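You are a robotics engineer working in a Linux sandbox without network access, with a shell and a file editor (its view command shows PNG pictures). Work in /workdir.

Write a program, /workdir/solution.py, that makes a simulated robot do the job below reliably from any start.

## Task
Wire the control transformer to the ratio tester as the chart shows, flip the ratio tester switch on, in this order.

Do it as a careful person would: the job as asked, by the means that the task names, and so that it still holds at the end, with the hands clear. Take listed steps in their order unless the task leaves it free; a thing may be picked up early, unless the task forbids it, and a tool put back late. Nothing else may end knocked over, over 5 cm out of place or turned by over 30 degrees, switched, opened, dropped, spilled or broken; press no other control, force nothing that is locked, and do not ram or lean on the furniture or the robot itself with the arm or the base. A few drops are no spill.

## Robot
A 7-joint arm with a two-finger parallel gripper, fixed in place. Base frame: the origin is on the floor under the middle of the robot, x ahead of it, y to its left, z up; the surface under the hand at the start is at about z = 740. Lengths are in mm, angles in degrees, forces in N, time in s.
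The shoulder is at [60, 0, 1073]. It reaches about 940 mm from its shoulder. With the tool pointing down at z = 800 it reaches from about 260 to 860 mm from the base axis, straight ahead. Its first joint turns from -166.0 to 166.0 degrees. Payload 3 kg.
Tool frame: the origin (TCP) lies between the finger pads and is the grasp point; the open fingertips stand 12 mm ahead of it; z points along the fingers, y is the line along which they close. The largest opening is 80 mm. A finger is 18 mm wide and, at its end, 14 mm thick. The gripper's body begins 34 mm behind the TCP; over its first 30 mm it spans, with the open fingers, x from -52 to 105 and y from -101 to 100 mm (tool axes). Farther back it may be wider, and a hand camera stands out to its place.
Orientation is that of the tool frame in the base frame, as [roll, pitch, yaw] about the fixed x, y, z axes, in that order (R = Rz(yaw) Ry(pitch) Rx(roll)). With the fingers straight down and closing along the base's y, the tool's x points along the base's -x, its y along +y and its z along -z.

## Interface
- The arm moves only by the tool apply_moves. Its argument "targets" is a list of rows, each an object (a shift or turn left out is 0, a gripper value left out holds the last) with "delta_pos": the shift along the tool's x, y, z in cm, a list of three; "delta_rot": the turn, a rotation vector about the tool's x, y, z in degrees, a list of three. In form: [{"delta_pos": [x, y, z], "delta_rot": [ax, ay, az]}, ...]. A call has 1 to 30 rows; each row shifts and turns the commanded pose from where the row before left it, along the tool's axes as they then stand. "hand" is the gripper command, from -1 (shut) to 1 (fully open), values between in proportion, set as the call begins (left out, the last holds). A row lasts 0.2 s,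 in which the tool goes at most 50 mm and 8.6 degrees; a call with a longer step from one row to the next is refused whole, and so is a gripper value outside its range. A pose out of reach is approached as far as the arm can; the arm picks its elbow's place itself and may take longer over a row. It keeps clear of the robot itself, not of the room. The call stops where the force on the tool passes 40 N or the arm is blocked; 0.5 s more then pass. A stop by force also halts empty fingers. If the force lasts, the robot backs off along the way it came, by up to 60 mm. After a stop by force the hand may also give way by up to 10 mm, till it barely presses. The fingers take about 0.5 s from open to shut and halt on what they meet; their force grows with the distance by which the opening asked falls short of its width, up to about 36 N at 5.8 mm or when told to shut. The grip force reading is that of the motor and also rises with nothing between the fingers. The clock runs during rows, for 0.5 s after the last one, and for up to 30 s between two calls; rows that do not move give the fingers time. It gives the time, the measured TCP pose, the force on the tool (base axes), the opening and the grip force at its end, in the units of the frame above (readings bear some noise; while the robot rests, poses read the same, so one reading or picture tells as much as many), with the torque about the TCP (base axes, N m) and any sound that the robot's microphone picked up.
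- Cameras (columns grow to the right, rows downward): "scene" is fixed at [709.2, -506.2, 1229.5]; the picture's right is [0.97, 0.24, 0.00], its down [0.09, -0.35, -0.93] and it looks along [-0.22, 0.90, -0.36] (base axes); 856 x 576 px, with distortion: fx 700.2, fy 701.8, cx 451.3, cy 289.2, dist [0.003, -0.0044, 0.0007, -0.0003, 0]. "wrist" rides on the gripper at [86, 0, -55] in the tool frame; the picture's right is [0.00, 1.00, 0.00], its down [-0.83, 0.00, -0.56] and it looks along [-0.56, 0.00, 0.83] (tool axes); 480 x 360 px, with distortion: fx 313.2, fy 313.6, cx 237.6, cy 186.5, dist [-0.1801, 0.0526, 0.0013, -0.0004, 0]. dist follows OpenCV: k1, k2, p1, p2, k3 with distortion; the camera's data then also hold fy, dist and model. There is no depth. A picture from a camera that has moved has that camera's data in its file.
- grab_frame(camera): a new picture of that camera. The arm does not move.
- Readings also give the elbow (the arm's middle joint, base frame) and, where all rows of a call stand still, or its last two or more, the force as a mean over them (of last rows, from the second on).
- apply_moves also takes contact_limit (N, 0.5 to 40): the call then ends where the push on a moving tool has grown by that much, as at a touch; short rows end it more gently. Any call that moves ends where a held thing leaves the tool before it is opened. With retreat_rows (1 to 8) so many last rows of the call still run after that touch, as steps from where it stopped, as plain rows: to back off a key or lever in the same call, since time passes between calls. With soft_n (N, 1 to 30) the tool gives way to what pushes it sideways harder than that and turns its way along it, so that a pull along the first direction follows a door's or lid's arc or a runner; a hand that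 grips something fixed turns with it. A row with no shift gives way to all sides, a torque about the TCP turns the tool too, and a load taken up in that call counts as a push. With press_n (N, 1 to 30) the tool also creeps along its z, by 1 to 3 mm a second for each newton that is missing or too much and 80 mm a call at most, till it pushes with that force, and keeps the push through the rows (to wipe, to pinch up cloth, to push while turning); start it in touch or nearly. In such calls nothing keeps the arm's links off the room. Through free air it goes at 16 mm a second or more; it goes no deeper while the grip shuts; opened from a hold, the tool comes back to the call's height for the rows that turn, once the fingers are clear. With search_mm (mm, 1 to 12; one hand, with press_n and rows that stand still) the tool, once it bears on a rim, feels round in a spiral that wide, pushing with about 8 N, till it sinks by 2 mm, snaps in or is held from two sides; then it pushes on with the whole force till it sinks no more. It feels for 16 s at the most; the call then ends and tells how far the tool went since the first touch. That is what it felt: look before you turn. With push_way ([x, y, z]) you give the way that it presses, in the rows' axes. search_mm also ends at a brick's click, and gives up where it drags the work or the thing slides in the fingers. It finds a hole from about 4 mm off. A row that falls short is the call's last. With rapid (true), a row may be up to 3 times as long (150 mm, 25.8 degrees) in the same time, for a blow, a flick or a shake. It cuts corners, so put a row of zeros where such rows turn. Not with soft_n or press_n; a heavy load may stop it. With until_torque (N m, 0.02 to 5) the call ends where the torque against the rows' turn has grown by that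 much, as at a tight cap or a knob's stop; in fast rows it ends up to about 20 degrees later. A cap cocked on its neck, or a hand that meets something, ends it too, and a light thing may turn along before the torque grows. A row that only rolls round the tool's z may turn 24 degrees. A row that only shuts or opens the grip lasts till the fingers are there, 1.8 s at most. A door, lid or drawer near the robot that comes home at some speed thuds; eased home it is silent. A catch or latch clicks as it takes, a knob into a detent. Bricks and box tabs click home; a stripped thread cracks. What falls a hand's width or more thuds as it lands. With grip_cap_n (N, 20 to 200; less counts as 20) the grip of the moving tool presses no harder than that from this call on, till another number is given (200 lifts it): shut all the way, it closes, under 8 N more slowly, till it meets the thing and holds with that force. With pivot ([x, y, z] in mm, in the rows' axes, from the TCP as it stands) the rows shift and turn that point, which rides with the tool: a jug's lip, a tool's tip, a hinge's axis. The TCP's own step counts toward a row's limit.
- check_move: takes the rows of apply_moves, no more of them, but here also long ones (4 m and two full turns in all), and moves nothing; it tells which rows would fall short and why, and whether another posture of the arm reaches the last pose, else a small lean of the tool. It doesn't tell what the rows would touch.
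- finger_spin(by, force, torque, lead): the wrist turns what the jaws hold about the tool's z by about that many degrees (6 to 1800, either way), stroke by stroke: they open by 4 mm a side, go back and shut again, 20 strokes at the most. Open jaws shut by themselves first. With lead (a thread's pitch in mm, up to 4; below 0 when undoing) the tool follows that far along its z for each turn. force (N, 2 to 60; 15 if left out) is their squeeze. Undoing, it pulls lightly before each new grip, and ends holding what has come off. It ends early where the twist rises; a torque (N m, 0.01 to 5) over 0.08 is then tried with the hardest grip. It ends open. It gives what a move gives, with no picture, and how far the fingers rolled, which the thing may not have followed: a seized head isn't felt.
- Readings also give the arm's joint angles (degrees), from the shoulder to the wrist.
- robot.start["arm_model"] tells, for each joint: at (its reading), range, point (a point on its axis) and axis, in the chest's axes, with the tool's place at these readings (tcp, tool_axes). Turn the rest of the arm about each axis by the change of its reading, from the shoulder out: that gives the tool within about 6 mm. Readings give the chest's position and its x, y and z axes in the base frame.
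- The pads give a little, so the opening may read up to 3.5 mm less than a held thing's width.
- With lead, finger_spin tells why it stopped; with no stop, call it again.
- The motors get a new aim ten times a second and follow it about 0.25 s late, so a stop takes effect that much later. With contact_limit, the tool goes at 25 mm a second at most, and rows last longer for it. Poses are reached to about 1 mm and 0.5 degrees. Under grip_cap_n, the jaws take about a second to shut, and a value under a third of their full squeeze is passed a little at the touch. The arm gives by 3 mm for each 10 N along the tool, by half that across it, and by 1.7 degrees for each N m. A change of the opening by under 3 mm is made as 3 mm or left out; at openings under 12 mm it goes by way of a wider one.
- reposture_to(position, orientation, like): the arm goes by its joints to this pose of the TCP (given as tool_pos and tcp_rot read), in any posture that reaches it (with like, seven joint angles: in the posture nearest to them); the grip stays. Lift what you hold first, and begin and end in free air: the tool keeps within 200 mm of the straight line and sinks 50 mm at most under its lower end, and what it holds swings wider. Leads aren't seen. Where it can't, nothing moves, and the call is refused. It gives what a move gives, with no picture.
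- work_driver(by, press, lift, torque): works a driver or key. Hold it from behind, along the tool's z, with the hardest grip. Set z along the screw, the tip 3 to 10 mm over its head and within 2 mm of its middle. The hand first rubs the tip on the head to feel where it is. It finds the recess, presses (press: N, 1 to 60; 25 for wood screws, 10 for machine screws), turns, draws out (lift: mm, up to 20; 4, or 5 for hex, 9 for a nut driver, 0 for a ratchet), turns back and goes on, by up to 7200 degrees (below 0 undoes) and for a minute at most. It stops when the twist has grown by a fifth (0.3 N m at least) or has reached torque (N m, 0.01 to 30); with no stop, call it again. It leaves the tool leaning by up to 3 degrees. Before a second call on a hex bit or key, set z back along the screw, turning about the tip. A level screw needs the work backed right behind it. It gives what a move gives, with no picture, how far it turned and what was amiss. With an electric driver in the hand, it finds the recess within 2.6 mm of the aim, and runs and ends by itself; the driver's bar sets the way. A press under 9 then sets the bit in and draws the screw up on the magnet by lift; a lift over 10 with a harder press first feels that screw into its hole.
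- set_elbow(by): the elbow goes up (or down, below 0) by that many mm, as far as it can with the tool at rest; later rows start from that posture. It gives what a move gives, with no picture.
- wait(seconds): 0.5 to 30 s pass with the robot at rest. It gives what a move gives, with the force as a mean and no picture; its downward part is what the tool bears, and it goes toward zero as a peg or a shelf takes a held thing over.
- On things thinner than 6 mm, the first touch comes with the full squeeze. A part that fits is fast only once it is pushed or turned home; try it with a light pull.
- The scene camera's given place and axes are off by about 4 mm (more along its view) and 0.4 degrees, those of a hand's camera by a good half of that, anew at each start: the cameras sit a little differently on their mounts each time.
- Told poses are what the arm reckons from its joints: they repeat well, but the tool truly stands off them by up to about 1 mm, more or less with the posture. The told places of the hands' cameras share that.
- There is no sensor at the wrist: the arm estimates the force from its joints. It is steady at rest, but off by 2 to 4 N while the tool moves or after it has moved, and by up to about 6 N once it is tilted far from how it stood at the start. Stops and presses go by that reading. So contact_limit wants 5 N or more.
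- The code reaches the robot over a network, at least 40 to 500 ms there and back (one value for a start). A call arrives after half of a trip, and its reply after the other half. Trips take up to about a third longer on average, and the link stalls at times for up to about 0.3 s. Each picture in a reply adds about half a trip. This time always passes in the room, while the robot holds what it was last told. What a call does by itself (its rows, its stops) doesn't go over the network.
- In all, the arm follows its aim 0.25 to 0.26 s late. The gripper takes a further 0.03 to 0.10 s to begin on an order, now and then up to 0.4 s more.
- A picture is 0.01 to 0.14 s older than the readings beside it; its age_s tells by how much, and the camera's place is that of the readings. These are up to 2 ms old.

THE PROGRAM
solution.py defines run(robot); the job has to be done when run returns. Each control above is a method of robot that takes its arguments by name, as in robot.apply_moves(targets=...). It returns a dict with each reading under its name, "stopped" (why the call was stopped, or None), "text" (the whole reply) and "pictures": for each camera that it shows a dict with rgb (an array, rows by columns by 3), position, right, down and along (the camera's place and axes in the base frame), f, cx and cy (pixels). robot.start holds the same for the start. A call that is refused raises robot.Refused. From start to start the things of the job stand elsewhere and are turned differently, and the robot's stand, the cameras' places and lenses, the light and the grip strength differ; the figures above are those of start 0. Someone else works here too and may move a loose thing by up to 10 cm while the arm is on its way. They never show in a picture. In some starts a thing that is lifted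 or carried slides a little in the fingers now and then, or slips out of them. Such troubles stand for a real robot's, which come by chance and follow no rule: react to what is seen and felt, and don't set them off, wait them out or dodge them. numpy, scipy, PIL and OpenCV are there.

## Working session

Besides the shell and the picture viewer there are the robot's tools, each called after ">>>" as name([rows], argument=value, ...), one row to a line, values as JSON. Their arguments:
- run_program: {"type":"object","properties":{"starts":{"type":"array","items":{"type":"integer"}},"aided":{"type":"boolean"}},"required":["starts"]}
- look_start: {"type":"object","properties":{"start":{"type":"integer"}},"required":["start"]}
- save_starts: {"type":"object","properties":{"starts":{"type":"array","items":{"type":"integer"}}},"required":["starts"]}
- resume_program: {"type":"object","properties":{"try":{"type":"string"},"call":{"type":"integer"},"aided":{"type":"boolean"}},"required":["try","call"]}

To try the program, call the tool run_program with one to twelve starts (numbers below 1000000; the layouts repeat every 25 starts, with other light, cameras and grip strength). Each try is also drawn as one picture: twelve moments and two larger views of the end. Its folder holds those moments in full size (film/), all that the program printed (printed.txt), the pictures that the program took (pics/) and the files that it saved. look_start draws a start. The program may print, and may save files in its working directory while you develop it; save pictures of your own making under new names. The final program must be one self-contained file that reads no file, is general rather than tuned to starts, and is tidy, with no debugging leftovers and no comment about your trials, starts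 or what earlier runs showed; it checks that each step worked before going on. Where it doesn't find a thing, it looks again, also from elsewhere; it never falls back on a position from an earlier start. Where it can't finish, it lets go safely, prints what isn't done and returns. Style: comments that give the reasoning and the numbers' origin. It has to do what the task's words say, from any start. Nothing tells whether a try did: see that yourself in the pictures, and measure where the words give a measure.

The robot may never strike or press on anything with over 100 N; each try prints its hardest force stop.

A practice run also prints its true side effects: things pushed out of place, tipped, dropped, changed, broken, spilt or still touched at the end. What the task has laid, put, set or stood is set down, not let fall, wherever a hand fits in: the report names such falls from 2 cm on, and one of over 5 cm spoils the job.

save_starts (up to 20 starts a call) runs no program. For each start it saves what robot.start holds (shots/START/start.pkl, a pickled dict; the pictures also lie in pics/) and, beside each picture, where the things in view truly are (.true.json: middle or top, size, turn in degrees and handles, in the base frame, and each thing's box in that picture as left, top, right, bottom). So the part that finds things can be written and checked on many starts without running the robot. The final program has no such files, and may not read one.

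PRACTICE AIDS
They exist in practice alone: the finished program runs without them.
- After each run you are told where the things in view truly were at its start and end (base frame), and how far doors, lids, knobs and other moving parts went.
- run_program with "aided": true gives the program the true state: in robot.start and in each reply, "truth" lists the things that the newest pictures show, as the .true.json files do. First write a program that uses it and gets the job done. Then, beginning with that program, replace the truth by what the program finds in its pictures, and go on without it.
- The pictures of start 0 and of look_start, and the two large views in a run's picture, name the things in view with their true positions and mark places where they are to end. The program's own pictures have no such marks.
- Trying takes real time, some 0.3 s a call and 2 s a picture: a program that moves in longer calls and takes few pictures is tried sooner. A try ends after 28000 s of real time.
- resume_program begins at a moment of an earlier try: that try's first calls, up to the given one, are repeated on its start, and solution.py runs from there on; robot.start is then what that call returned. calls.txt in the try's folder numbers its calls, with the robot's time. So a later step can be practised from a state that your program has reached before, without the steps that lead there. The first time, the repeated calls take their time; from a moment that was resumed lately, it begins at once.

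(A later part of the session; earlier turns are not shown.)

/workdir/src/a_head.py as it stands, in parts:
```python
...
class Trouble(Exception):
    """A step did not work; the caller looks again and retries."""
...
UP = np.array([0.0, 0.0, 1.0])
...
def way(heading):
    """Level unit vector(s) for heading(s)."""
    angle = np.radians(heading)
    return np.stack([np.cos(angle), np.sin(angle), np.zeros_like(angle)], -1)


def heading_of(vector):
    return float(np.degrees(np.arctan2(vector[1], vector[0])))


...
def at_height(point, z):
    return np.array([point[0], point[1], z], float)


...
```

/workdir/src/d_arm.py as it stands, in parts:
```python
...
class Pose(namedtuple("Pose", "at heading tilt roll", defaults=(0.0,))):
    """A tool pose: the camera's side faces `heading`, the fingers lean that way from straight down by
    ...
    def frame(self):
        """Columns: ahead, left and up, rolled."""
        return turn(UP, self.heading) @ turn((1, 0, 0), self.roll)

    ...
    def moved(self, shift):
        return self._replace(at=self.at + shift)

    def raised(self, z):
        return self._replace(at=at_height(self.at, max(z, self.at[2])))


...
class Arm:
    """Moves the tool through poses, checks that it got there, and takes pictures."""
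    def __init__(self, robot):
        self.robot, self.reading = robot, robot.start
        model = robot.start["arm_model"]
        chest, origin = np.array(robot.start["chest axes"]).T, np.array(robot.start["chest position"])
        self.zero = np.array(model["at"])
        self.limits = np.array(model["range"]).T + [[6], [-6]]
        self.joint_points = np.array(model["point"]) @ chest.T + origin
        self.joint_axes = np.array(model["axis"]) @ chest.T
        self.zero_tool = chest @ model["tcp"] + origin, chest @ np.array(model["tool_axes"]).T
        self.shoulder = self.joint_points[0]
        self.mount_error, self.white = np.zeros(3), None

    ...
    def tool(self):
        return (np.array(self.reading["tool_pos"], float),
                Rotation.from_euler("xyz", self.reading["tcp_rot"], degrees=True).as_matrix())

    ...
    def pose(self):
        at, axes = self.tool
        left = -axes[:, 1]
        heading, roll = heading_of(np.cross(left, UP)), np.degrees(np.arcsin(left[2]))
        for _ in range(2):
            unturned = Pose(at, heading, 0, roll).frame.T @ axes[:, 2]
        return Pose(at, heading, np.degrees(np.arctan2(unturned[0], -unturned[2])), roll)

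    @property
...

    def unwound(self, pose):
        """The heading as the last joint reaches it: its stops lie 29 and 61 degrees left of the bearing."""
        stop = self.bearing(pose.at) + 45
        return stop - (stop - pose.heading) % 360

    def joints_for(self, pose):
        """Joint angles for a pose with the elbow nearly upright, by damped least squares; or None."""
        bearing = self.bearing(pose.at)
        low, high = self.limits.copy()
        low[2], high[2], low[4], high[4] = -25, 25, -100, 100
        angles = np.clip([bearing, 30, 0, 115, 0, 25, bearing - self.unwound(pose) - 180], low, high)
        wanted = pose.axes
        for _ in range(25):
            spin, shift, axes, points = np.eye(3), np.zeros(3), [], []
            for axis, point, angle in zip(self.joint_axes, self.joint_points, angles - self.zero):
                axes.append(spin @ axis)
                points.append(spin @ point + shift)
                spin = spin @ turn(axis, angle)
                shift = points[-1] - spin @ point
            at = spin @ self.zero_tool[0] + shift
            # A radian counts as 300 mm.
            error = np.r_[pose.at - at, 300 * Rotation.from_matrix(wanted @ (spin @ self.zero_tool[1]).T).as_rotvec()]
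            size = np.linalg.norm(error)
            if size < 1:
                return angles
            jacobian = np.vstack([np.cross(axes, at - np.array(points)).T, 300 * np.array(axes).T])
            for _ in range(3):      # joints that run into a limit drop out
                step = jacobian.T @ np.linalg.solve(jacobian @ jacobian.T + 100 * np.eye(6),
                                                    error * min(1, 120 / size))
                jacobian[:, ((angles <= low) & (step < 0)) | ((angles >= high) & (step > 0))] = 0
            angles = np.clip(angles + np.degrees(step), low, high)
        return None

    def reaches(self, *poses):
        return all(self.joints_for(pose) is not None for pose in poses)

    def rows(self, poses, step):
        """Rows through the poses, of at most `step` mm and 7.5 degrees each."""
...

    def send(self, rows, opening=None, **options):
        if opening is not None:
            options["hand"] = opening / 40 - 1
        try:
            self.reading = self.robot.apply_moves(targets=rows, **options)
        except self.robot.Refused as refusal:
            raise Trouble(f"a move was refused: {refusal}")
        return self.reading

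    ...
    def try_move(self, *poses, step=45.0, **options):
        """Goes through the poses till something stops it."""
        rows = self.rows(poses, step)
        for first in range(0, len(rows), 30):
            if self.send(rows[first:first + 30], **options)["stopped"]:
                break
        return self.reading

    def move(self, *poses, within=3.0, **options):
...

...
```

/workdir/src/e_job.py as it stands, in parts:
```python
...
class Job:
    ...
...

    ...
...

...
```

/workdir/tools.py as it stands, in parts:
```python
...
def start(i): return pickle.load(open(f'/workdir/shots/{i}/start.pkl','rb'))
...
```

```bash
        stopped = self.try_move(*poses, **options)["stopped"]
        if not self.is_at(poses[-1], within):
            raise Trouble(f"the hand was stopped ({stopped or 'out of reach'})")

    def travel(self, *poses, **options):
        """Rises clear of the instruments and goes through the poses, which lie at that height or above."""
        stopped = self.try_move(self.pose.raised(CLEAR_Z), *poses, **options)["stopped"]
        if self.is_at(poses[-1]):
            return
        angles = self.joints_for(poses[-1])
        if stopped or angles is None:
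            raise Trouble(f"the hand was stopped ({stopped or 'out of reach'})")
        # A joint has run into its stop. A move by joints frees it, but may sag 50 mm on the way.
        self.try_move(self.pose.raised(CLEAR_Z + 55))
        high = poses[-1].raised(CLEAR_Z + 55)
        try:
            self.reading = self.robot.reposture_to(
                position=high.at.tolist(), like=angles.tolist(),
                orientation=Rotation.from_matrix(high.axes).as_euler("xyz", degrees=True).tolist())
        except self.robot.Refused as refusal:
            raise Trouble(f"a move was refused: {refusal}")
        self.move(poses[-1])

    def grip(self, opening):
        """Opens or shuts the fingers in place; gives the opening reached."""
        return self.send([{"delta_pos": [0, 0, 0]}], opening)["width"]

    def picture(self):
        picture = self.robot.grab_frame(camera="wrist")["pictures"]["wrist"]
        view = View(picture, self.tool, self.opening, self.mount_error, self.white)
        self.white = view.white
        return view
E
cat > src/e_job.py <<'E'


# ---------------------------------------------------------------------------------------------------
# The job
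# ---------------------------------------------------------------------------------------------------

# A plug is held with the fingers leaning 25 degrees towards its pin and the TCP 7 mm behind its middle.
# The hand's body then stays 7 mm off the panel with the plug home, and the camera looks down on the pin.
GRIP_TILT = 25.0
GRIP_BACK = 7.0
GRIP_UP = 9.4               # TCP above the plug's axis: the leaning fingertips then clear the bench by 1 mm
CLEAR_Z = TABLE + 150.0     # TCP height at which fingers and held plug pass over core and switch
ROLLS = sorted(range(-45, 46, 5), key=abs)

Held = namedtuple("Held", "colour middle")      # a plug in the fingers: its middle in tool axes


class Job:
    def __init__(self, robot):
        self.arm, self.bench = Arm(robot), Bench()
        self.tester = self.transformer = None
        self.last_seen = {}         # colour -> where to look first for its loose plug
        self.switched_on = False
        self.hands = {opening: hand_points(opening) for opening in (19, 28)}

    @property
    def instruments(self):
        return self.tester, self.transformer

    def ends(self, colour):
        return list(zip(self.instruments, CHART[colour]))

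    def missing(self):
        """The plugs that are not home yet, as (colour, socket)."""
        return [(colour, socket) for colour in CHART for instrument, socket in self.ends(colour)
                if instrument is None or socket not in instrument.plugged]

    def anchor(self, colour):
        """Where the cable leaves this lead's inserted plug, or None while both ends are loose."""
        return next((instrument.point(-40, instrument.sockets[socket], SOCKET_Z)
                     for instrument, socket in self.ends(colour) if socket in instrument.plugged), None)

    def clearance(self, pose, opening=28):
        points = pose.at + self.hands[opening] @ pose.axes.T
        return min(instrument.distance(points) for instrument in self.instruments)

    # ----- finding the instruments -----

    def calibrate(self):
        if self.arm.opening < 78:
            self.arm.grip(80)
        for _ in range(3):
            error = mount_error(self.arm.picture())
            if np.linalg.norm(error) < 15:      # five times the usual error
                self.arm.mount_error += error
                return

    def face(self, instrument):
        """Fixes an instrument's pose from in front of it, by its outline and then by its free sockets."""
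        self.arm.travel(Pose(instrument.point(-55, 0, TABLE + 230), instrument.heading + 180, 0), opening=80)
        view = self.arm.picture()
        for search in (False, True):
            pose, score = (search_instrument(view, instrument.model, self.arm.shoulder) if search
                           else fit_instrument(view, instrument.model, instrument.pose))
            if score > 0.35 and self.adopt(view, instrument, pose):
                return True
        return False

    @staticmethod
    def adopt(view, instrument, pose):
        """Takes over a pose from the outline if the free sockets are seen where it puts them."""
        trial = Instrument(instrument.model, pose)
        free = [socket for socket in trial.sockets if socket not in instrument.plugged]
        found = [(socket, *find_socket(view, trial, socket)) for socket in free]
        seen = [(trial.sockets[socket], trial.local(point)) for socket, point, contrast in found if contrast > 0.3]
        if len(seen) < len(free) - 1:
            return False
        if len(seen) > 2 and np.ptp([l for l, _ in seen]) > 100:
            ls, points = map(np.array, zip(*seen))
            slope, offset = np.polyfit(ls, points[:, 0], 1)
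            pose = [*trial.point(offset, np.median(points[:, 1] - ls), 0)[:2], pose[2] - np.degrees(slope)]
        instrument.pose = np.array(pose)
        return True

    def find(self, instrument, around):
        """Sweeps the bench about a bearing till the instrument is found and confirmed from its front."""
        for reach, skew in itertools.product((330, 450), (0, 30, -30, 60, -60, 90, -90)):
            if abs(around + skew) > 130:
                continue
            at = at_height(self.arm.shoulder + reach * way(around + skew), TABLE + 370)
            self.arm.travel(Pose(at, around + skew + 180, 0), opening=80)
            pose, score = search_instrument(self.arm.picture(), instrument.model, self.arm.shoulder)
            if score > 0.25 and apart(pose, self.arm.shoulder) < 950:
                instrument.pose = pose
                if self.face(instrument):
                    return
        raise Trouble(f"the {instrument.name} was not found")

    def find_instruments(self):
        tester, transformer = Instrument(TESTER, (0, 0, 0)), Instrument(TRANSFORMER, (0, 0, 0))
        # Work stands ahead of the robot or towards where the hand starts; half-way covers both.
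        self.find(transformer, 20 + self.arm.bearing(self.arm.pose.at) / 4)
        self.find(tester, self.arm.bearing(transformer.pose) + 15)
        self.tester, self.transformer = tester, transformer

    def refind_transformer(self):
        """The transformer stands loose, so it may have been pushed or moved."""
        if not self.face(self.transformer):
            self.find(self.transformer, self.arm.bearing(self.transformer.pose))

    # ----- finding plugs -----

    def look(self, point, z=CLEAR_Z, heading=None):
        """Enters a picture from straight above a point (or as near as the arm gets) in the bench plan."""
        bearing = self.arm.bearing(point)
        headings = ([] if heading is None else [heading]) + [bearing - 5]
        for nearer, heading in itertools.product(range(0, 400, 40), headings):
            pose = Pose(at_height(point, z) - 45 * way(heading) - nearer * way(bearing), heading, 30)
            if self.clearance(pose) > 15 and self.arm.reaches(pose):
                break
        else:
            return
        self.arm.travel(pose, opening=80)
        if self.bench.update(self.arm.picture(), self.instruments) > 400:      # 30 mm of the panel's top
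            self.refind_transformer()

    def survey_places(self):
        """Places to look down on: beside and before the instruments first, then farther out."""
        right = self.tester.local(self.transformer.point(0, -95, 0))[1]
        near = [(-60, 270), (-60, right - 170), (-130, right / 2)]
        far = [(-190, 250), (-190, right - 150), (100, 330), (100, right - 220), (60, -120),
               (-60, 480), (-60, right - 380)]
        return [[self.tester.point(f, l, 0) for f, l in places] for places in (near, far)]

    def look_for(self, colour):
        """The loose plugs of a lead; failing those, the place where its cable goes out of sight."""
        plugs = self.bench.plugs(colour)
        near, far = self.survey_places()
        hint = self.last_seen.get(colour)
        if hint is not None:
            near, far = [hint] + sorted(near, key=lambda p: apart(p, hint)), sorted(far, key=lambda p: apart(p, hint))
        for point in near + far:
            if plugs:
                break
            self.look(point, TABLE + 290)
            plugs = self.bench.plugs(colour)
        return plugs

    # ----- taking a plug -----

    def grip_pose(self, plug, margin=6.0):
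        """The pose that takes a lying plug ready for its socket, or None. Shutting jaws square up a plug
        that lies up to 20 degrees askew, which helps by walls and at the last joint's stop."""
        for skew in (0, -8, 8, -16, 16):
            heading = plug[2] + skew
            pose = Pose(at_height(plug, PLUG_Z + GRIP_UP) - GRIP_BACK * way(plug[2]), heading, GRIP_TILT)
            # Wound the long way round, the wrist would twist the lead by a whole turn.
            if (self.arm.unwound(pose) > self.arm.bearing(plug) - 200 and self.clearance(pose) > margin
                    and self.arm.reaches(pose, pose.raised(CLEAR_Z))):
                return pose
        return None

    def is_tangled(self, colour, plug):
        """Whether another cable lies where the fingers come down, or under or over the plug."""
        beside = self.bench.clutter(colour, plug, np.arange(-17, 2, 2), np.arange(-27, 28, 2))
        along = self.bench.clutter(colour, plug, np.arange(-22, 23, 2), np.arange(-6, 7, 2))
        return beside > 0.015 or along > 0.02

    def effort(self, colour, plug):
        """How much work a plug is to take: 0 as it lies, 1 after moving it, 2 after pulling its cable."""
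        if self.grip_pose(plug) and not self.is_tangled(colour, plug):
            return 0
        return 1 if self.pinch_pose(plug, 5) else 2

    def fetch(self, colour):
        """Takes a loose plug of the lead, after moving it to a better place if need be."""
        for _ in range(8):
            plugs = self.look_for(colour)
            if not plugs:
                anchor = self.anchor(colour)
                end = self.bench.lost_end(colour, self.tester.pose if anchor is None else anchor)
                if end is None:
                    raise Trouble(f"no loose {colour} plug was found")
                self.pull_out(colour, end)
                continue
            plug = min(plugs, key=lambda one: (self.effort(colour, one), apart(one, self.tester.pose)))
            grip = self.grip_pose(plug)
            self.last_seen[colour] = plug
            self.look(plug, heading=grip and grip.heading)
            plugs = sorted(self.bench.plugs(colour), key=lambda one: apart(one, plug))
            if not plugs or apart(plugs[0], plug) > 25:     # someone has moved the lead
                self.bench.forget(colour)
                continue
            plug, effort = plugs[0], self.effort(colour, plugs[0])
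            note("fetch", colour, plug, effort)
            if len(plugs) > 1:
                self.last_seen[colour] = plugs[1]
            if effort == 0:
                held = self.take(colour, plug)
                if held:
                    return held
            elif effort == 1:
                self.shift_plug(colour, plug)
            else:
                self.pull_out(colour, plug)
        raise Trouble(f"the {colour} plug could not be taken")

    def descend(self, pose, opening):
        """Comes down on a pose from above, the last 12 mm slowly."""
        self.arm.travel(pose.raised(CLEAR_Z), opening=opening)
        self.arm.move(pose.moved(12 * UP))
        self.arm.move(pose, step=5, within=6)

    def take(self, colour, plug):
        grip = self.grip_pose(plug)
        self.descend(grip, 28)
        width = self.arm.grip(0)
        self.bench.forget(colour)
        at, axes = self.arm.tool
        middle = at_height(at + GRIP_BACK * way(grip.heading), PLUG_Z)
        held = Held(colour, (middle - at) @ axes)
        if 11 < width < 13.4:       # the pads give a little on the 13 mm body
            held = self.check_held(self.arm.picture(), held, 5)
            if held:
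                return held
        self.let_go()
        return None

    def check_held(self, view, held, within):
        """The held plug with its place corrected from a picture; None if it is gone or has slid too far."""
        axes = view.tool_axes @ Pose(None, 0, GRIP_TILT).axes.T
        shift, score = find_nose(view, held.colour, view.tool_at + view.tool_axes @ held.middle, axes)
        note("nose", shift, score, self.arm.opening)
        if score < 0.45 or abs(shift[0]) > within or self.arm.opening < 11:
            return None
        return Held(held.colour, held.middle + axes[:, :2] @ shift @ view.tool_axes)

    def let_go(self):
        self.arm.grip(max(self.arm.opening + 10, 24))
        self.arm.move(self.arm.pose.raised(CLEAR_Z))

    # ----- moving a lead to where its plug can be taken -----

    def pinch_pose(self, spot, above, turns=(0, 180)):
        """A pose with the fingertips `above` the bench and to both sides of a plug or cable, or None."""
        for tilt, half_turn in itertools.product((0, 15, -15, 28, -28), turns):
            tips = 12 * np.cos(np.radians(tilt)) + 9 * abs(np.sin(np.radians(tilt)))
            pose = Pose(at_height(spot, TABLE + above + tips), spot[2] + half_turn, tilt)
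            if half_turn and tilt < -15 or not half_turn and tilt < -15:    # the camera would meet the bench
                continue
            if self.clearance(pose) > 7 and self.arm.reaches(pose, pose.raised(CLEAR_Z)):
                return pose
        return None

    def place_cost(self, colour, plug):
        """How poor a place is for a plug that is to be taken from there; infinite where it won't do."""
        anchor = self.anchor(colour)
        if not self.bench.on_bench(plug)[0] or anchor is not None and apart(plug, anchor) > LEAD_LENGTH - 110:
            return np.inf
        return 1500 * self.bench.clutter(colour, plug, np.arange(-35, 36, 4), np.arange(-38, 39, 4))

    def free_places(self, colour, near):
        """Poses to lay a plug down at, the best first: close by, bare, and facing away from the robot."""
        places = []
        for f, l in grid(np.arange(-210, 61, 30), np.arange(-690, 451, 30)):
            point = self.tester.point(f, l, 0)
            if apart(point, near) < 330 and 380 < apart(point, self.arm.shoulder) < 760:
                bearing = self.arm.bearing(point)
                plug = np.array([*point[:2], bearing + np.clip(wrap(near[2] - bearing), -45, 10)])
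                places.append((self.place_cost(colour, plug) + apart(point, near), plug))
        places.sort(key=lambda place_: place_[0])
        for cost, plug in places:
            if cost < np.inf and self.grip_pose(plug, 25):
                yield plug

    def lay_down(self, colour, grip, plug):
        """Lays a held plug down in a free place; `grip` is the pose that held it while it lay at `plug`."""
        for target in itertools.islice(self.free_places(colour, plug), 12):
            change = target[2] - plug[2]
            down = grip._replace(at=at_height(target, 0) + turn(UP, change) @ (grip.at - at_height(plug, 0))
                                 + 0.7 * UP, heading=grip.heading + change)
            twist = self.arm.unwound(down) - self.arm.unwound(grip)
            if abs(twist) < 200 and self.clearance(down) > 7 and self.arm.reaches(down):
                break
        else:
            raise Trouble(f"there is no free place for the {colour} plug")
        self.carry_low(down, 30)
        self.arm.move(down.moved(8 * UP))
        self.arm.try_move(down, step=3, contact_limit=6)
        self.last_seen[colour] = target
        self.let_go()

    def carry_low(self, target, lift):
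        """Goes to above the target as low as the instruments allow, so that a slip does no harm."""
        start = self.arm.pose
        for z in np.arange(target.at[2] + lift, CLEAR_Z + 20, 20):
            ends = start.raised(z), target.raised(z)
            angles = np.array([[self.arm.unwound(end), end.tilt, end.roll] for end in ends])
            path = [Pose(ends[0].at + share * (ends[1].at - ends[0].at), *(angles[0] + share * (angles[1] - angles[0])))
                    for share in np.linspace(0, 1, 12)]
            if min(self.clearance(pose) for pose in path[1:]) > min(12, self.clearance(path[0]) - 1):
                break
        self.arm.move(*ends, step=30)

    def shift_plug(self, colour, plug):
        """Lifts a plug by the top of its body, with the fingertips over any cables, and lays it elsewhere."""
        # With the camera towards the robot the last joint is mid-range and can turn the plug either way.
        facing_out = abs(wrap(plug[2] - self.arm.bearing(plug))) < 100
        grip = self.pinch_pose(plug, 5, (180, 0) if facing_out else (0, 180))
        self.descend(grip, 26)
        try:
            if 10 < self.arm.grip(0) < 19:
                self.lay_down(colour, grip._replace(at=self.arm.pose.at), plug)
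            else:
                self.let_go()
        finally:
            self.bench.forget(colour)

    def pull_out(self, colour, plug):
        """Pinches the cable where the hand has room and draws the plug out into the open."""
        cable = self.bench.cable(colour, at_height(plug, 0) - 20 * way(plug[2]), plug[2] + 180)
        anchor, plans = self.anchor(colour), []
        for index in range(3, len(cable), 3):
            spot = cable[index]
            if (not self.bench.on_bench(spot)[0] or anchor is not None and apart(spot, anchor) < 110
                    or self.bench.clutter(colour, spot, np.arange(-13, 14, 2), np.arange(-27, 28, 2)) > 0.01):
                continue
            grip = self.pinch_pose(spot, 0.3, (180, 0) if abs(wrap(spot[2] - self.arm.bearing(spot))) < 100 else (0, 180))
            if grip:
                plans += self.pulls(colour, grip, np.vstack([cable[index::-1], plug]))
                if len(plans) > 20:
                    break
        if not plans:
            raise Trouble(f"the {colour} lead can't be reached")
        _, grip, end, landing = min(plans, key=lambda plan: plan[0])
        note("pull", grip, end, landing)
        self.descend(grip, 22)
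        self.bench.forget(colour)
        if 0.8 < self.arm.grip(0) < 6:
            self.carry_low(end, 12)
            self.arm.move(end.moved(2 * UP), step=10, within=6)
            self.last_seen[colour] = landing
        self.let_go()

    def pulls(self, colour, grip, chain):
        """Straight pulls on a chain of places from the fingers to the plug: (cost, grip, end, plug's landing)."""
        anchor, plans = self.anchor(colour), []
        links = np.linalg.norm(np.diff(chain[:, :2], axis=0), axis=1)
        for skew in range(-100, 101, 20):
            pull = way(chain[0, 2] + 180 + skew)
            points = chain[:, :2].copy()
            for length in range(10, 221, 10):
                points[0] += 10 * pull[:2]
                for index, link in enumerate(links):        # each place trails after the one before it
                    slack = points[index + 1] - points[index]
                    points[index + 1] = points[index] + slack * min(1, link / max(np.linalg.norm(slack), 1e-6))
                end = grip._replace(at=grip.at + length * pull, heading=grip.heading + 0.6 * skew)
                if (not self.bench.on_bench(at_height(end.at, 0))[0]
                        or anchor is not None and apart(end.at, anchor) > LEAD_LENGTH - 70 - links.sum()):
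                    break
                if length % 30 or apart(points[-1], chain[-1]) < 40:
                    continue
                plug = np.array([*points[-1], heading_of(points[-1] - points[-2])])
                hold = Pose(at_height(plug, PLUG_Z + GRIP_UP), plug[2], GRIP_TILT)
                cost = (self.place_cost(colour, plug) + 0.5 * length + 0.3 * abs(skew) + 0.5 * links.sum()
                        + 12 * max(0, 35 - self.clearance(hold)) + 4 * max(0, apart(plug, self.arm.shoulder) - 740)
                        + 2 * max(0, wrap(plug[2] - self.arm.bearing(plug)) - 20))
                if (cost < np.inf and abs(self.arm.unwound(end) - self.arm.unwound(grip)) < 120
                        and self.clearance(end) > 7 and self.arm.reaches(end)):
                    plans.append((cost, grip, end, plug))
        return plans

    # ----- plugging in -----

    @staticmethod
    def socket_pose(socket_at, heading, roll, middle, gap):
        """The pose that holds a plug on a socket's axis with its body `gap` mm short of home."""
        pose = Pose(None, heading, GRIP_TILT, roll)
        return pose._replace(at=socket_at - (PLUG_NOSE + gap) * way(heading) - pose.axes @ middle)

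    def socket_room(self, instrument, socket):
        """For each roll, the hand's room while plugging in: to the instruments, and to each other plug."""
        nominal = np.array([GRIP_BACK, 0, -GRIP_UP]) @ Pose(None, 0, GRIP_TILT).axes
        at = instrument.point(0, instrument.sockets[socket], SOCKET_Z)
        room = []
        for roll in ROLLS:
            poses = [self.socket_pose(at, instrument.heading, roll, nominal, gap) for gap in (0, 11, 22)]
            points = np.vstack([pose.at + self.hands[19] @ pose.axes.T for pose in poses])
            plugs = {name: other.distance(points, [other.plug_box(name)]) + 2      # a plug's place is exact
                     for colour in CHART for other, name in self.ends(colour) if name != socket}
            room.append((min(points[:, 2].min() - TABLE, *[one.distance(points, one.model["boxes"])
                                                           for one in self.instruments]), plugs))
        return room

    @staticmethod
    def best_roll(room, plugged):
        """The smallest roll that leaves 5 mm of room, else the roomiest; and that room.

        The hand is 200 mm wide, so at a socket next to the other instrument its end has to be lifted over that.
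        """
        left = [min(5.0, fixed, *[plugs[name] for name in plugged]) for fixed, plugs in room]
        return ROLLS[int(np.argmax(left))], max(left)

    def next_lead(self):
        """The lead to do next: none that takes the room another needs, and then the easiest to take."""
        missing = self.missing()
        colours = list(dict.fromkeys(colour for colour, _ in missing))
        rooms = {socket: self.socket_room(instrument, socket)
                 for colour in colours for instrument, socket in self.ends(colour)}

        def least_room(order):
            plugged, least = self.tester.plugged | self.transformer.plugged, 0.0
            for colour in order:
                for socket in set(CHART[colour]) - plugged:
                    least += 5 - self.best_roll(rooms[socket], plugged)[1]
                plugged = plugged | set(CHART[colour])
            return round(least)

        def effort(colour):
            efforts = [self.effort(colour, plug) + self.is_tangled(colour, plug) for plug in self.bench.plugs(colour)]
            return min(efforts, default=2)

        efforts = {colour: effort(colour) for colour in colours}
        return min(itertools.permutations(colours), key=lambda order: (least_room(order), efforts[order[0]]))[0]

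    def route(self, target):
        """Poses on the way to a target that lead round the panels' front, so the cable trails on the bench."""
        start = self.arm.pose.raised(CLEAR_Z)
        (f0, l0, _), (f1, l1, _) = self.tester.local(start.at), self.tester.local(target.at)
        corners = [self.tester.local(one.point(0, l, 0)) for one in self.instruments for l in (-95, 95)]
        lane = min([f1] + [f - 70 for f, l, _ in corners if min(l0, l1) - 40 < l < max(l0, l1) + 40])
        if f0 < lane + 20 and f1 < lane + 20:
            return [target]
        first = start._replace(at=self.tester.point(min(f0, lane), l0, CLEAR_Z))
        first = first._replace(heading=min(self.arm.unwound(start), self.arm.bearing(first.at) + 15))
        return [first, target._replace(at=self.tester.point(lane, l1, CLEAR_Z)), target]

    def aim(self, instrument, socket, held):
        """Looks at the socket and the held plug together from above; gives the socket's place and the plug."""
        for attempt in range(3):
            # From here the panel is seen 25 degrees off its face; any flatter, its gloss hides the sockets.
            pose = Pose(instrument.point(-118, instrument.sockets[socket], CLEAR_Z), instrument.heading, 42)
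            self.arm.travel(*self.route(pose))
            view = self.arm.picture()
            held = self.check_held(view, held, 2.5)
            if held is None:
                raise Trouble("the plug has slipped")
            if instrument is self.transformer:
                fitted, score = fit_instrument(view, instrument.model, instrument.pose)
                note("refit", fitted - instrument.pose, score)
                if score < 0.2 or apart(fitted, instrument.pose) > 4 or abs(fitted[2] - instrument.heading) > 2:
                    raise Trouble("the transformer has moved")
            at, contrast = find_socket(view, instrument, socket)
            note("socket", socket, instrument.local(at), contrast)
            if contrast > 0.3:
                return at, held
        raise Trouble(f"socket {socket} is not in sight")

    def plug_in(self, instrument, socket, held):
        at, held = self.aim(instrument, socket, held)
        roll, room = self.best_roll(self.socket_room(instrument, socket), self.tester.plugged | self.transformer.plugged)
        note("roll", roll, room)
        pin = PLUG_TIP - PLUG_NOSE

        def pose(gap, left=0.0, up=0.0):
            exact = self.socket_pose(at, instrument.heading, roll, held.middle, gap)
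            return exact.moved(exact.frame @ [0, left, up])

        def gap_now():
            return (pose(0).at - self.arm.tool[0]) @ way(instrument.heading)

        self.arm.travel(pose(pin + 8).raised(CLEAR_Z))
        self.arm.move(pose(pin + 8, up=0).moved(15 * UP), step=30)
        self.arm.move(pose(pin + 5), step=8)
        # A socket takes a pin from 1.7 mm off. Height is the least certain, so the touches go up and down first.
        for left, up in ((0, 0), (0, 2.2), (0, -2.2), (2.2, 1), (-2.2, -1), (-2.2, 1), (2.2, -1), (0, 4.4), (0, -4.4)):
            self.arm.move(pose(pin + 3, left, up), step=8)
            note("at", (self.arm.tool[0] - pose(pin + 3, left, up).at) @ pose(0).frame)
            reading = self.arm.try_move(pose(pin - 6, left, up), step=1.5, contact_limit=7)
            note("probe", left, up, gap_now(), reading["ft_force"], reading["stopped"])
            if gap_now() < pin - 2:
                break
        else:
            self.arm.move(pose(pin + 8), step=8)
            raise Trouble(f"the pin did not find socket {socket}")
        self.push_home(instrument, gap_now)
        instrument.plugged.add(socket)
        self.leave_plug()

    def push_home(self, instrument, gap_now):
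        """Pushes a started plug along its axis till it snaps in."""
        ahead = way(instrument.heading)
        for _ in range(8):
            gap = gap_now()
            reading = self.arm.try_move(self.arm.pose.moved(ahead * (gap + 2)), step=2, contact_limit=32)
            note("push", gap_now(), reading["ft_force"], reading["stopped"], reading.get("heard"), reading["width"])
            if "snap" in (reading.get("heard") or ""):
                return
        raise Trouble("the plug did not snap in")

    def leave_plug(self):
        """Opens just enough to pass the neighbouring plugs, and lifts off along the fingers' faces."""
        self.arm.grip(19)
        pose = self.arm.pose
        off = pose.moved(pose.frame @ [-3, 0, 24])
        self.arm.move(off, off.raised(CLEAR_Z), step=24)

    def connect(self, colour):
        """Plugs in the loose ends of a lead, the first into the instrument that it lies nearer to."""
        while any(colour == other for other, _ in self.missing()):
            held = self.fetch(colour)
            instrument, socket = min([end for end in self.ends(colour) if end[1] not in end[0].plugged],
                                     key=lambda end: apart(end[0].pose, self.arm.pose.at))
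            self.plug_in(instrument, socket, held)

    # ----- the switch -----

    def switch_on(self):
        f, l, z = LEVER
        start = Pose(self.tester.point(f - 36, l, z + 22), self.tester.heading, 0)
        self.arm.travel(start.raised(CLEAR_Z + 10), opening=0)
        self.arm.move(start, step=15)
        reading = self.arm.try_move(start.moved(27 * way(self.tester.heading)), step=2, contact_limit=32)
        note("switch", self.tester.local(self.arm.tool[0]), reading["text"])
        self.arm.move(start.moved(10 * way(self.tester.heading)), start.raised(CLEAR_Z + 30), step=20)
        self.look(self.tester.point(f, l, 0), TABLE + 220, self.tester.heading)
        self.look(self.tester.point(-40, 0, 0), TABLE + 220, self.tester.heading)
        self.look(self.transformer.point(-40, 0, 0), TABLE + 220, self.transformer.heading)
        self.switched_on = True

    def work(self):
        self.calibrate()
        self.find_instruments()
        note("instruments", self.tester.pose, self.transformer.pose)
        for point in self.survey_places()[0][:2]:
            self.look(point, TABLE + 290)
        while self.missing():
            self.connect(self.next_lead())
        self.switch_on()


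def run(robot):
    job = Job(robot)
    try:
        job.work()
    except Trouble as trouble:
        print("Not done:", trouble, job.missing())
E
cat > src/z_debug.py <<'E'


import pickle, traceback
np.set_printoptions(precision=1, suppress=True, linewidth=200)
_LOG, _R = [], {}
def note(*a):
    def f(x):
        if isinstance(x, float): return f"{x:.2f}"
        if isinstance(x, Pose): return f"P({x.at} h{x.heading:.0f} t{x.tilt:.0f} r{x.roll:.0f})"
        return str(x)
    print(f"[{_R['n']}|{_R['t']:.0f}s]", *map(f, a))
class _Spy:
    def __init__(s, r): s._r, s.start, s.Refused = r, r.start, r.Refused
    def __getattr__(s, name):
        def call(**kw):
            out = getattr(s._r, name)(**kw); _R['n'] += 1; _R['t'] = out.get('time', _R['t'])
            _LOG.append((name, kw, out)); return out
        return call
_run = run
_init = Job.__init__
def _init2(self, robot): _init(self, robot); _R['job'] = self
Job.__init__ = _init2
_tinit = Trouble.__init__
def _tinit2(self, *a):
    _tinit(self, *a); r = _R['job'].arm.reading
    note("TROUBLE", *a, '<'.join(f.name for f in traceback.extract_stack()[-2:-6:-1]), r['tool_pos'], r['joint angles'], r['ft_force'])
Trouble.__init__ = _tinit2
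def run(robot):
    _R.update(n=0, t=0.0); _LOG.clear()
    try: _run(_Spy(robot))
    except Exception: traceback.print_exc(); print(traceback.format_exc())
    finally:
        note("end")
        pickle.dump((robot.start, _LOG), open("log.pkl", "wb"))
E
cat > build.sh <<'E'
#!/bin/sh
cd /workdir; cat src/a_head.py src/b_view.py src/c_bench.py src/d_arm.py src/e_job.py src/z_debug.py > solution.py; python -m py_compile solution.py && wc -l solution.py
E
chmod +x build.sh; ./build.sh; rm -rf __pycache__; python - <<'E'
import sys; sys.path.insert(0,'/workdir')
from tools import *
from solution import *
import time
class R: start=start(0); Refused=Exception
a=Arm(R); print(a.pose, a.tool[1], a.pose.axes)
p=Pose(np.array([600,200,800.]),30,25,20); a.reading=dict(tool_pos=p.at,tcp_rot=Rotation.from_matrix(p.axes).as_euler('xyz',degrees=True)); print(a.pose)
from base import tool_B
print(abs(Pose(None,30,25).axes-tool_B(30,25)).max(), len(hand_points(28)))
for r in (400,550,700,780,850):
    t=time.time(); print(r,[h for h in range(-90,91,10) if a.reaches(Pose(np.array([60+r,0,756.]),h,25))],[t for t in (-28,-15,0,15,28) if a.reaches(Pose(np.array([60+r,0,756.]),180,t))],time.time()-t)
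E
```

```text
1311 solution.py
Pose(at=array([ 525.1,  176.1, 1195.5]), heading=-180.0, tilt=np.float64(3.447003349556629e-47), roll=np.float64(7.016709298534876e-15)) [[-1. -0.  0.]
 [-0.  1. -0.]
 [ 0. -0. -1.]] [[-1. -0.  0.]
 [-0.  1. -0.]
 [ 0. -0. -1.]]
Pose(at=array([600., 200., 800.]), heading=29.999999999999993, tilt=np.float64(24.999999999999986), roll=np.float64(20.000000000000004))
1.1102230246251565e-16 1970
400 [-90, -80, -70, -60, -50, -40, 40, 60, 70, 80, 90] [-15, 0, 15, 28] 0.11289644241333008
550 [-90, -80, -70, -60, -50, -30, -20, -10, 0, 10, 20, 30, 50, 60, 70, 80, 90] [-28, -15, 0, 15, 28] 0.05459952354431152
700 [-90, -80, -70, -60, -50, -40, -30, -20, -10, 0, 10, 20, 50, 60, 70, 80, 90] [-28, -15, 0, 15] 0.05859804153442383
780 [-90, -80, -70, -60, -50, -40, -30, -20, -10, 0, 10, 20, 50, 60, 70, 80, 90] [-28, -15, 0] 0.058984994888305664
850 [-40, -30, -20, -10, 0, 10, 20] [-28] 0.16409659385681152
```

```bash
cd /workdir && cat > exp1.py <<'E'

def run(robot):
    a=Arm(robot); import re
    for az in (15,55):
        a.travel(Pose(at_height(a.shoulder+600*way(az),890),az-5,30)); print(a.reading['joint angles'])
        for r in (380,420,460,500,550,650,750,820,860):
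            s=f'{az} {r} '
            for h in (-90,-60,-40,-20,0,10,20,30,35,40,44):
                p=Pose(at_height(a.shoulder+r*way(az),756),az+h,25)
                rows=a.rows([p.raised(890),p],45)
                res=robot.check_move(targets=rows[:30])
                if r==380 and h in (0,-90) and az==15: print(res['text'],[k for k in res])
                s+=f" {h}:{'-' if 'short' in res['text'] and 'no row' not in res['text'].lower() else 'ok'}/{'ok' if a.reaches(p) else '-'}"
            print(s)
    p=Pose(np.array([560,300,830.]),20,25); a.move(p); print(a.tool[0]-p.at)
    for i in range(3): a.send([{'delta_pos':[0,0,0]}]); print('zero',a.tool[0]-p.at)
    for i in range(4): a.move(p); print('again',a.tool[0]-p.at)
    rng=np.random.default_rng(0)
    for i in range(12):
        q=p.moved(rng.normal(size=3)*(3 if i<6 else 25)); a.move(q,step=8); e=a.tool[0]-q.at; a.move(q); print('rand',e,a.tool[0]-q.at,a.reading['time'])
E
cat src/a_head.py src/b_view.py src/c_bench.py src/d_arm.py src/e_job.py exp1.py > solution.py; echo "np.set_printoptions(precision=1,suppress=True)" >> solution.py
```

```text
(no output)
```

>>> run_program(starts=[3])

```text
start 3: the program crashed; ended at 38 s after 213 calls; force stops 0; side effects: none; picture: runs/009_start3/film.png
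truly, at the start (base frame, mm): red test lead middle [383.0, -224.0, 742.0]; red plug middle [517.0, -190.0, 746.0], turned -86.0 degrees; red plug middle [520.0, -240.0, 746.0], turned -86.0 degrees; black test lead middle [558.0, 402.0, 744.0]; black plug middle [677.0, 467.0, 746.0], turned -74.0 degrees; black plug middle [697.0, 420.0, 746.0], turned -73.0 degrees; yellow test lead middle [502.0, -294.0, 742.0]; yellow plug middle [643.0, -310.0, 746.0], turned -118.0 degrees; yellow plug middle [619.0, -354.0, 746.0], turned -118.0 degrees; blue test lead middle [452.0, 372.0, 742.0]; blue plug middle [586.0, 404.0, 746.0], turned -87.0 degrees; blue plug middle [589.0, 354.0, 746.0], turned -85.0 degrees; ratio tester switch middle [630.0, 170.0, 862.0], turned to -25.0 degrees (shut -25.0, open 25.0)
truly, at the end (base frame, mm): red test lead middle [383.0, -224.0, 742.0]; red plug middle [517.0, -190.0, 746.0], turned -86.0 degrees; red plug middle [520.0, -240.0, 746.0], turned -86.0 degrees; black test lead middle [558.0, 402.0, 744.0]; black plug middle [677.0, 467.0, 746.0], turned -74.0 degrees; black plug middle [697.0, 420.0, 746.0], turned -73.0 degrees; yellow test lead middle [502.0, -294.0, 742.0]; yellow plug middle [643.0, -310.0, 746.0], turned -118.0 degrees; yellow plug middle [619.0, -354.0, 746.0], turned -118.0 degrees; blue test lead middle [452.0, 372.0, 742.0]; blue plug middle [586.0, 404.0, 746.0], turned -87.0 degrees; blue plug middle [589.0, 354.0, 746.0], turned -85.0 degrees; control transformer middle [652.0, -51.0, 802.0], turned -97.0 degrees
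truly, parts that move: ratio tester switch turns from -25 (shut) to 25 (open) degrees: -25 at the start, -25 to -25 on the way, -25 at the end
k/ok 20:ok/ok 30:ok/ok 35:ok/ok 40:ok/ok 44:ok/-
15 550  -90:ok/ok -60:ok/ok -40:ok/- -20:ok/ok 0:ok/ok 10:ok/ok 20:ok/ok 30:ok/ok 35:ok/ok 40:ok/- 44:ok/-
15 650  -90:ok/ok -60:ok/ok -40:ok/ok -20:ok/ok 0:ok/ok 10:ok/ok 20:ok/ok 30:ok/ok 35:ok/- 40:ok/- 44:ok/-
15 750  -90:ok/ok -60:ok/ok -40:ok/ok -20:ok/ok 0:ok/ok 10:ok/ok 20:ok/ok 30:ok/- 35:ok/- 40:ok/- 44:ok/-
15 820  -90:-/- -60:ok/ok -40:ok/ok -20:ok/ok 0:ok/ok 10:ok/ok 20:ok/ok 30:ok/- 35:ok/- 40:ok/- 44:-/-
15 860  -90:-/- -60:-/- -40:-/- -20:ok/ok 0:ok/ok 10:ok/ok 20:ok/ok 30:ok/- 35:-/- 40:-/- 44:-/-
[46.4, 21.2, 1.3, 129.1, -58.6, -0.4, -123.5]
55 380  -90:ok/ok -60:ok/ok -40:ok/ok -20:ok/- 0:ok/- 10:-/- 20:-/- 30:-/- 35:-/- 40:-/- 44:ok/ok
55 420  -90:ok/ok -60:ok/ok -40:ok/ok -20:ok/- 0:ok/- 10:ok/- 20:ok/- 30:ok/ok 35:ok/ok 40:ok/ok 44:ok/ok
55 460  -90:ok/ok -60:ok/ok -40:ok/ok -20:ok/ok 0:ok/- 10:ok/- 20:ok/ok 30:ok/ok 35:ok/ok 40:ok/ok 44:ok/ok
55 500  -90:ok/ok -60:ok/ok -40:ok/ok -20:ok/ok 0:ok/ok 10:ok/ok 20:ok/ok 30:ok/ok 35:ok/ok 40:ok/ok 44:ok/-
55 550  -90:ok/ok -60:ok/ok -40:ok/- -20:ok/ok 0:ok/ok 10:ok/ok 20:ok/ok 30:ok/ok 35:ok/ok 40:ok/- 44:ok/-
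55 650  -90:ok/ok -60:ok/ok -40:ok/ok -20:ok/ok 0:ok/ok 10:ok/ok 20:ok/ok 30:ok/ok 35:ok/- 40:ok/- 44:ok/-
55 750  -90:ok/ok -60:ok/ok -40:ok/ok -20:ok/ok 0:ok/ok 10:ok/ok 20:ok/ok 30:ok/- 35:ok/- 40:ok/- 44:ok/-
55 820  -90:-/- -60:ok/ok -40:ok/ok -20:ok/ok 0:ok/ok 10:ok/ok 20:ok/ok 30:ok/- 35:ok/- 40:ok/- 44:-/-
55 860  -90:-/- -60:-/- -40:-/- -20:ok/ok 0:ok/ok 10:ok/ok 20:ok/ok 30:-/- 35:-/- 40:-/- 44:-/-
[-0.8  0.8 -0.9]
zero [-0.8  0.9 -1. ]
zero [-0.8  0.9 -1. ]
zero [-0.8  0.9 -1. ]
again [-0.8  0.8 -1.6]
again [-0.8  0.6 -1.4]
again [-0.9  0.3 -1.4]
again [-0.6  0.3 -1.1]
rand [-1.  -0.8 -0.9] [-1.  -0.8 -1.2] 35.4
rand [-0.7  0.4 -0.4] [-1.   0.1 -0.3] 36.9
Traceback (most recent call last):
  File "solution.py", line 1297, in run
    q=p.moved(rng.normal(size=3)*(3 if i<6 else 25)); a.move(q,step=8); e=a.tool[0]-q.at; a.move(q); print('rand',e,a.tool[0]-q.at,a.reading['time'])
                                                      ~~~~~~^^^^^^^^^^
  File "solution.py", line 701, in move
    raise Trouble(f"the hand was stopped ({stopped or 'out of reach'})")
<run_path>.Trouble: the hand was stopped (out of reach)
```

```bash
cd /workdir && head -12 runs/009_start3/printed.txt | cut -c1-600; tail -24 runs/009_start3/calls.txt | cut -c1-400
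```

```text
[9.6, 20.9, -1.6, 130.5, -50.9, -1.9, -130.7]
every row is in reach ['stopped', 'text', 'every row is in reach', 'pictures']
every row is in reach ['stopped', 'text', 'every row is in reach', 'pictures']
15 380  -90:ok/ok -60:ok/ok -40:ok/ok -20:ok/- 0:ok/- 10:-/- 20:-/- 30:-/- 35:-/- 40:-/- 44:-/ok
15 420  -90:ok/ok -60:ok/ok -40:ok/ok -20:ok/- 0:ok/- 10:-/- 20:ok/- 30:ok/ok 35:ok/ok 40:ok/ok 44:ok/ok
15 460  -90:ok/ok -60:ok/ok -40:ok/ok -20:ok/ok 0:ok/- 10:ok/- 20:ok/ok 30:ok/ok 35:ok/ok 40:ok/ok 44:ok/ok
15 500  -90:ok/ok -60:ok/ok -40:ok/ok -20:ok/ok 0:ok/ok 10:ok/ok 20:ok/ok 30:ok/ok 35:ok/ok 40:ok/ok 44:ok/-
15 550  -90:ok/ok -60:ok/ok -40:ok/- -20:ok/ok 0:ok/ok 10:ok/ok 20:ok/ok 30:ok/ok 35:ok/ok 40:ok/- 44:ok/-
15 650  -90:ok/ok -60:ok/ok -40:ok/ok -20:ok/ok 0:ok/ok 10:ok/ok 20:ok/ok 30:ok/ok 35:ok/- 40:ok/- 44:ok/-
15 750  -90:ok/ok -60:ok/ok -40:ok/ok -20:ok/ok 0:ok/ok 10:ok/ok 20:ok/ok 30:ok/- 35:ok/- 40:ok/- 44:ok/-
15 820  -90:-/- -60:ok/ok -40:ok/ok -20:ok/ok 0:ok/ok 10:ok/ok 20:ok/ok 30:ok/- 35:ok/- 40:ok/- 44:-/-
15 860  -90:-/- -60:-/- -40:-/- -20:ok/ok 0:ok/ok 10:ok/ok 20:ok/ok 30:ok/- 35:-/- 40:-/- 44:-/-
190 25.4 s check_move
191 25.5 s check_move
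192 25.6 s check_move
193 25.6 s check_move
194 25.7 s check_move
195 25.8 s check_move
196 25.9 s check_move
197 26.0 s check_move
198 26.1 s check_move
199 26.2 s check_move
200 26.3 s check_move
201 28.1 s apply_moves
202 28.8 s apply_moves
203 29.6 s apply_moves
204 30.4 s apply_moves
205 31.2 s apply_moves
206 31.9 s apply_moves
207 32.9 s apply_moves
208 33.6 s apply_moves
209 34.6 s apply_moves
210 35.4 s apply_moves
211 36.2 s apply_moves
212 36.9 s apply_moves
213 37.7 s apply_moves
```

```bash
cd /workdir && python - <<'E'
s=open('src/d_arm.py').read()
a=s.index('        model = robot.start["arm_model"]'); b=s.index('        self.mount_error, self.white')
s=s[:a]+'''        chest = np.array(robot.start["chest axes"]).T
        self.shoulder = np.array(robot.start["chest position"]) + chest @ robot.start["arm_model"]["point"][0]
'''+s[b:]
s=s.replace('''        heading, roll = heading_of(np.cross(left, UP)), np.degrees(np.arcsin(left[2]))
        for _ in range(2):
            unturned = Pose(at, heading, 0, roll).frame.T @ axes[:, 2]
        return Pose(at, heading, np.degrees(np.arctan2(unturned[0], -unturned[2])), roll)
''','''        upright = Pose(at, heading_of(np.cross(left, UP)), 0.0, np.degrees(np.arcsin(left[2])))
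        ahead, _, up = axes[:, 2] @ upright.frame
        return upright._replace(tilt=np.degrees(np.arctan2(ahead, -up)))
''')
a=s.index('    def unwound(self, pose):'); b=s.index('    def send(self')
s=s[:a]+'''    def unwound(self, pose):
        """The heading as the last joint reaches it, whose stops both lie about 60 degrees left of the bearing."""
        stop = self.bearing(pose.at) + 60
        return stop - (stop - pose.heading) % 360

    def between(self, first, last, share):
        """A pose on the way from one to another, turning the way that avoids the last joint's stops."""
        angles = np.array([[self.unwound(end), end.tilt, end.roll] for end in (first, last)])
        return Pose(first.at + share * (last.at - first.at), *(angles[0] + share * (angles[1] - angles[0])))

    def rows(self, poses, step, swing=7.5):
        """Rows from here through the poses, of at most `step` mm and `swing` degrees each."""
        rows, (at, axes) = [], self.tool
        for first, last in zip((self.pose, *poses), poses):
            angles = [self.unwound(last) - self.unwound(first), last.tilt - first.tilt, last.roll - first.roll]
            count = int(max(np.linalg.norm(last.at - first.at) / step, np.linalg.norm(angles) / swing)) + 1
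            for index in range(count):
                pose = self.between(first, last, (index + 1) / count)
                spin = Rotation.from_matrix(axes.T @ pose.axes).as_rotvec(degrees=True)
                rows.append({"delta_pos": ((pose.at - at) @ axes / 10).tolist(), "delta_rot": spin.tolist()})
                at, axes = pose.at, pose.axes
        return rows

    def reaches(self, *poses):
        """Whether the arm can rise, cross over, come down on the first pose and go on through the others."""
        # The wrist lies 207 mm behind the TCP and 88 mm to the side, and gets 720 mm from the shoulder.
        for pose in poses:
            flange, along = pose.at - 207 * pose.axes[:, 2] - self.shoulder, pose.axes[:, 2]
            if np.hypot(flange @ along, np.linalg.norm(np.cross(flange, along)) - 88) > 715:
                return False
        rows = self.rows((self.pose.raised(CLEAR_Z), poses[0].raised(CLEAR_Z), *poses), 150, 25)
        try:
            return "every row is in reach" in self.robot.check_move(targets=rows)["text"]
        except self.robot.Refused:
            return False

'''+s[b:]
a=s.index('        angles = self.joints_for(poses[-1])'); b=s.index('        except self.robot.Refused as refusal:\n            raise Trouble(f"a move was refused: {refusal}")\n        self.move(poses[-1])')
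s=s[:a]+'''        if stopped:
            raise Trouble(f"the hand was stopped ({stopped})")
        self.unwind(poses[-1].at)
        self.move(poses[-1])

    def unwind(self, near):
        """Frees joints that have run into their stops, by going to a plain elbow-up posture."""
        bearing = np.clip(self.bearing(near), -120, 120)
        self.try_move(self.pose.raised(CLEAR_Z + 55))       # a move by joints may sag 50 mm on the way
        rest = Pose(at_height(self.shoulder + 500 * way(bearing), CLEAR_Z + 150), bearing - 90, 0)
        try:
            self.reading = self.robot.reposture_to(
                position=rest.at.tolist(), like=[float(bearing), 5, 0, 125, 0, 50, -90],
                orientation=Rotation.from_matrix(rest.axes).as_euler("xyz", degrees=True).tolist())
'''+s[b:].replace("        self.move(poses[-1])\n\n    def grip","\n    def grip")
open('src/d_arm.py','w').write(s)

s=open('src/e_job.py').read()
s=s.replace("self.arm.reaches(pose, pose.raised(CLEAR_Z))","self.arm.reaches(pose)")
s=s.replace('''            angles = np.array([[self.arm.unwound(end), end.tilt, end.roll] for end in ends])
            path = [Pose(ends[0].at + share * (ends[1].at - ends[0].at), *(angles[0] + share * (angles[1] - angles[0])))
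                    for share in np.linspace(0, 1, 12)]
''','''            path = [self.arm.between(*ends, share) for share in np.linspace(0, 1, 12)]
''')
s=s.replace('''        if not plans:
            raise Trouble(f"the {colour} lead can't be reached")
        _, grip, end, landing = min(plans, key=lambda plan: plan[0])
''','''        for _, grip, end, landing in sorted(plans, key=lambda plan: plan[0])[:20]:
            if self.arm.reaches(grip, end):
                break
        else:
            raise Trouble(f"the {colour} lead can't be reached")
''')
s=s.replace('''                        and self.clearance(end) > 7 and self.arm.reaches(end)):''','''                        and self.clearance(end) > 7):''')
s=s.replace('''        for tilt, half_turn in itertools.product((0, 15, -15, 28, -28), turns):''','''        for tilt, half_turn in itertools.product((0, 15, -15, 28, -25), turns):''')
s=s.replace('''            if half_turn and tilt < -15 or not half_turn and tilt < -15:    # the camera would meet the bench
                continue
''','')
open('src/e_job.py','w').write(s)
E
./build.sh; sed -n '/def travel/,/def grip/p' src/d_arm.py
```

```text
1289 solution.py
    def travel(self, *poses, **options):
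        """Rises clear of the instruments and goes through the poses, which lie at that height or above."""
        stopped = self.try_move(self.pose.raised(CLEAR_Z), *poses, **options)["stopped"]
        if self.is_at(poses[-1]):
            return
        if stopped:
            raise Trouble(f"the hand was stopped ({stopped})")
        self.unwind(poses[-1].at)
        self.move(poses[-1])

    def unwind(self, near):
        """Frees joints that have run into their stops, by going to a plain elbow-up posture."""
        bearing = np.clip(self.bearing(near), -120, 120)
        self.try_move(self.pose.raised(CLEAR_Z + 55))       # a move by joints may sag 50 mm on the way
        rest = Pose(at_height(self.shoulder + 500 * way(bearing), CLEAR_Z + 150), bearing - 90, 0)
        try:
            self.reading = self.robot.reposture_to(
                position=rest.at.tolist(), like=[float(bearing), 5, 0, 125, 0, 50, -90],
                orientation=Rotation.from_matrix(rest.axes).as_euler("xyz", degrees=True).tolist())
        except self.robot.Refused as refusal:
            raise Trouble(f"a move was refused: {refusal}")

    def grip(self, opening):
```

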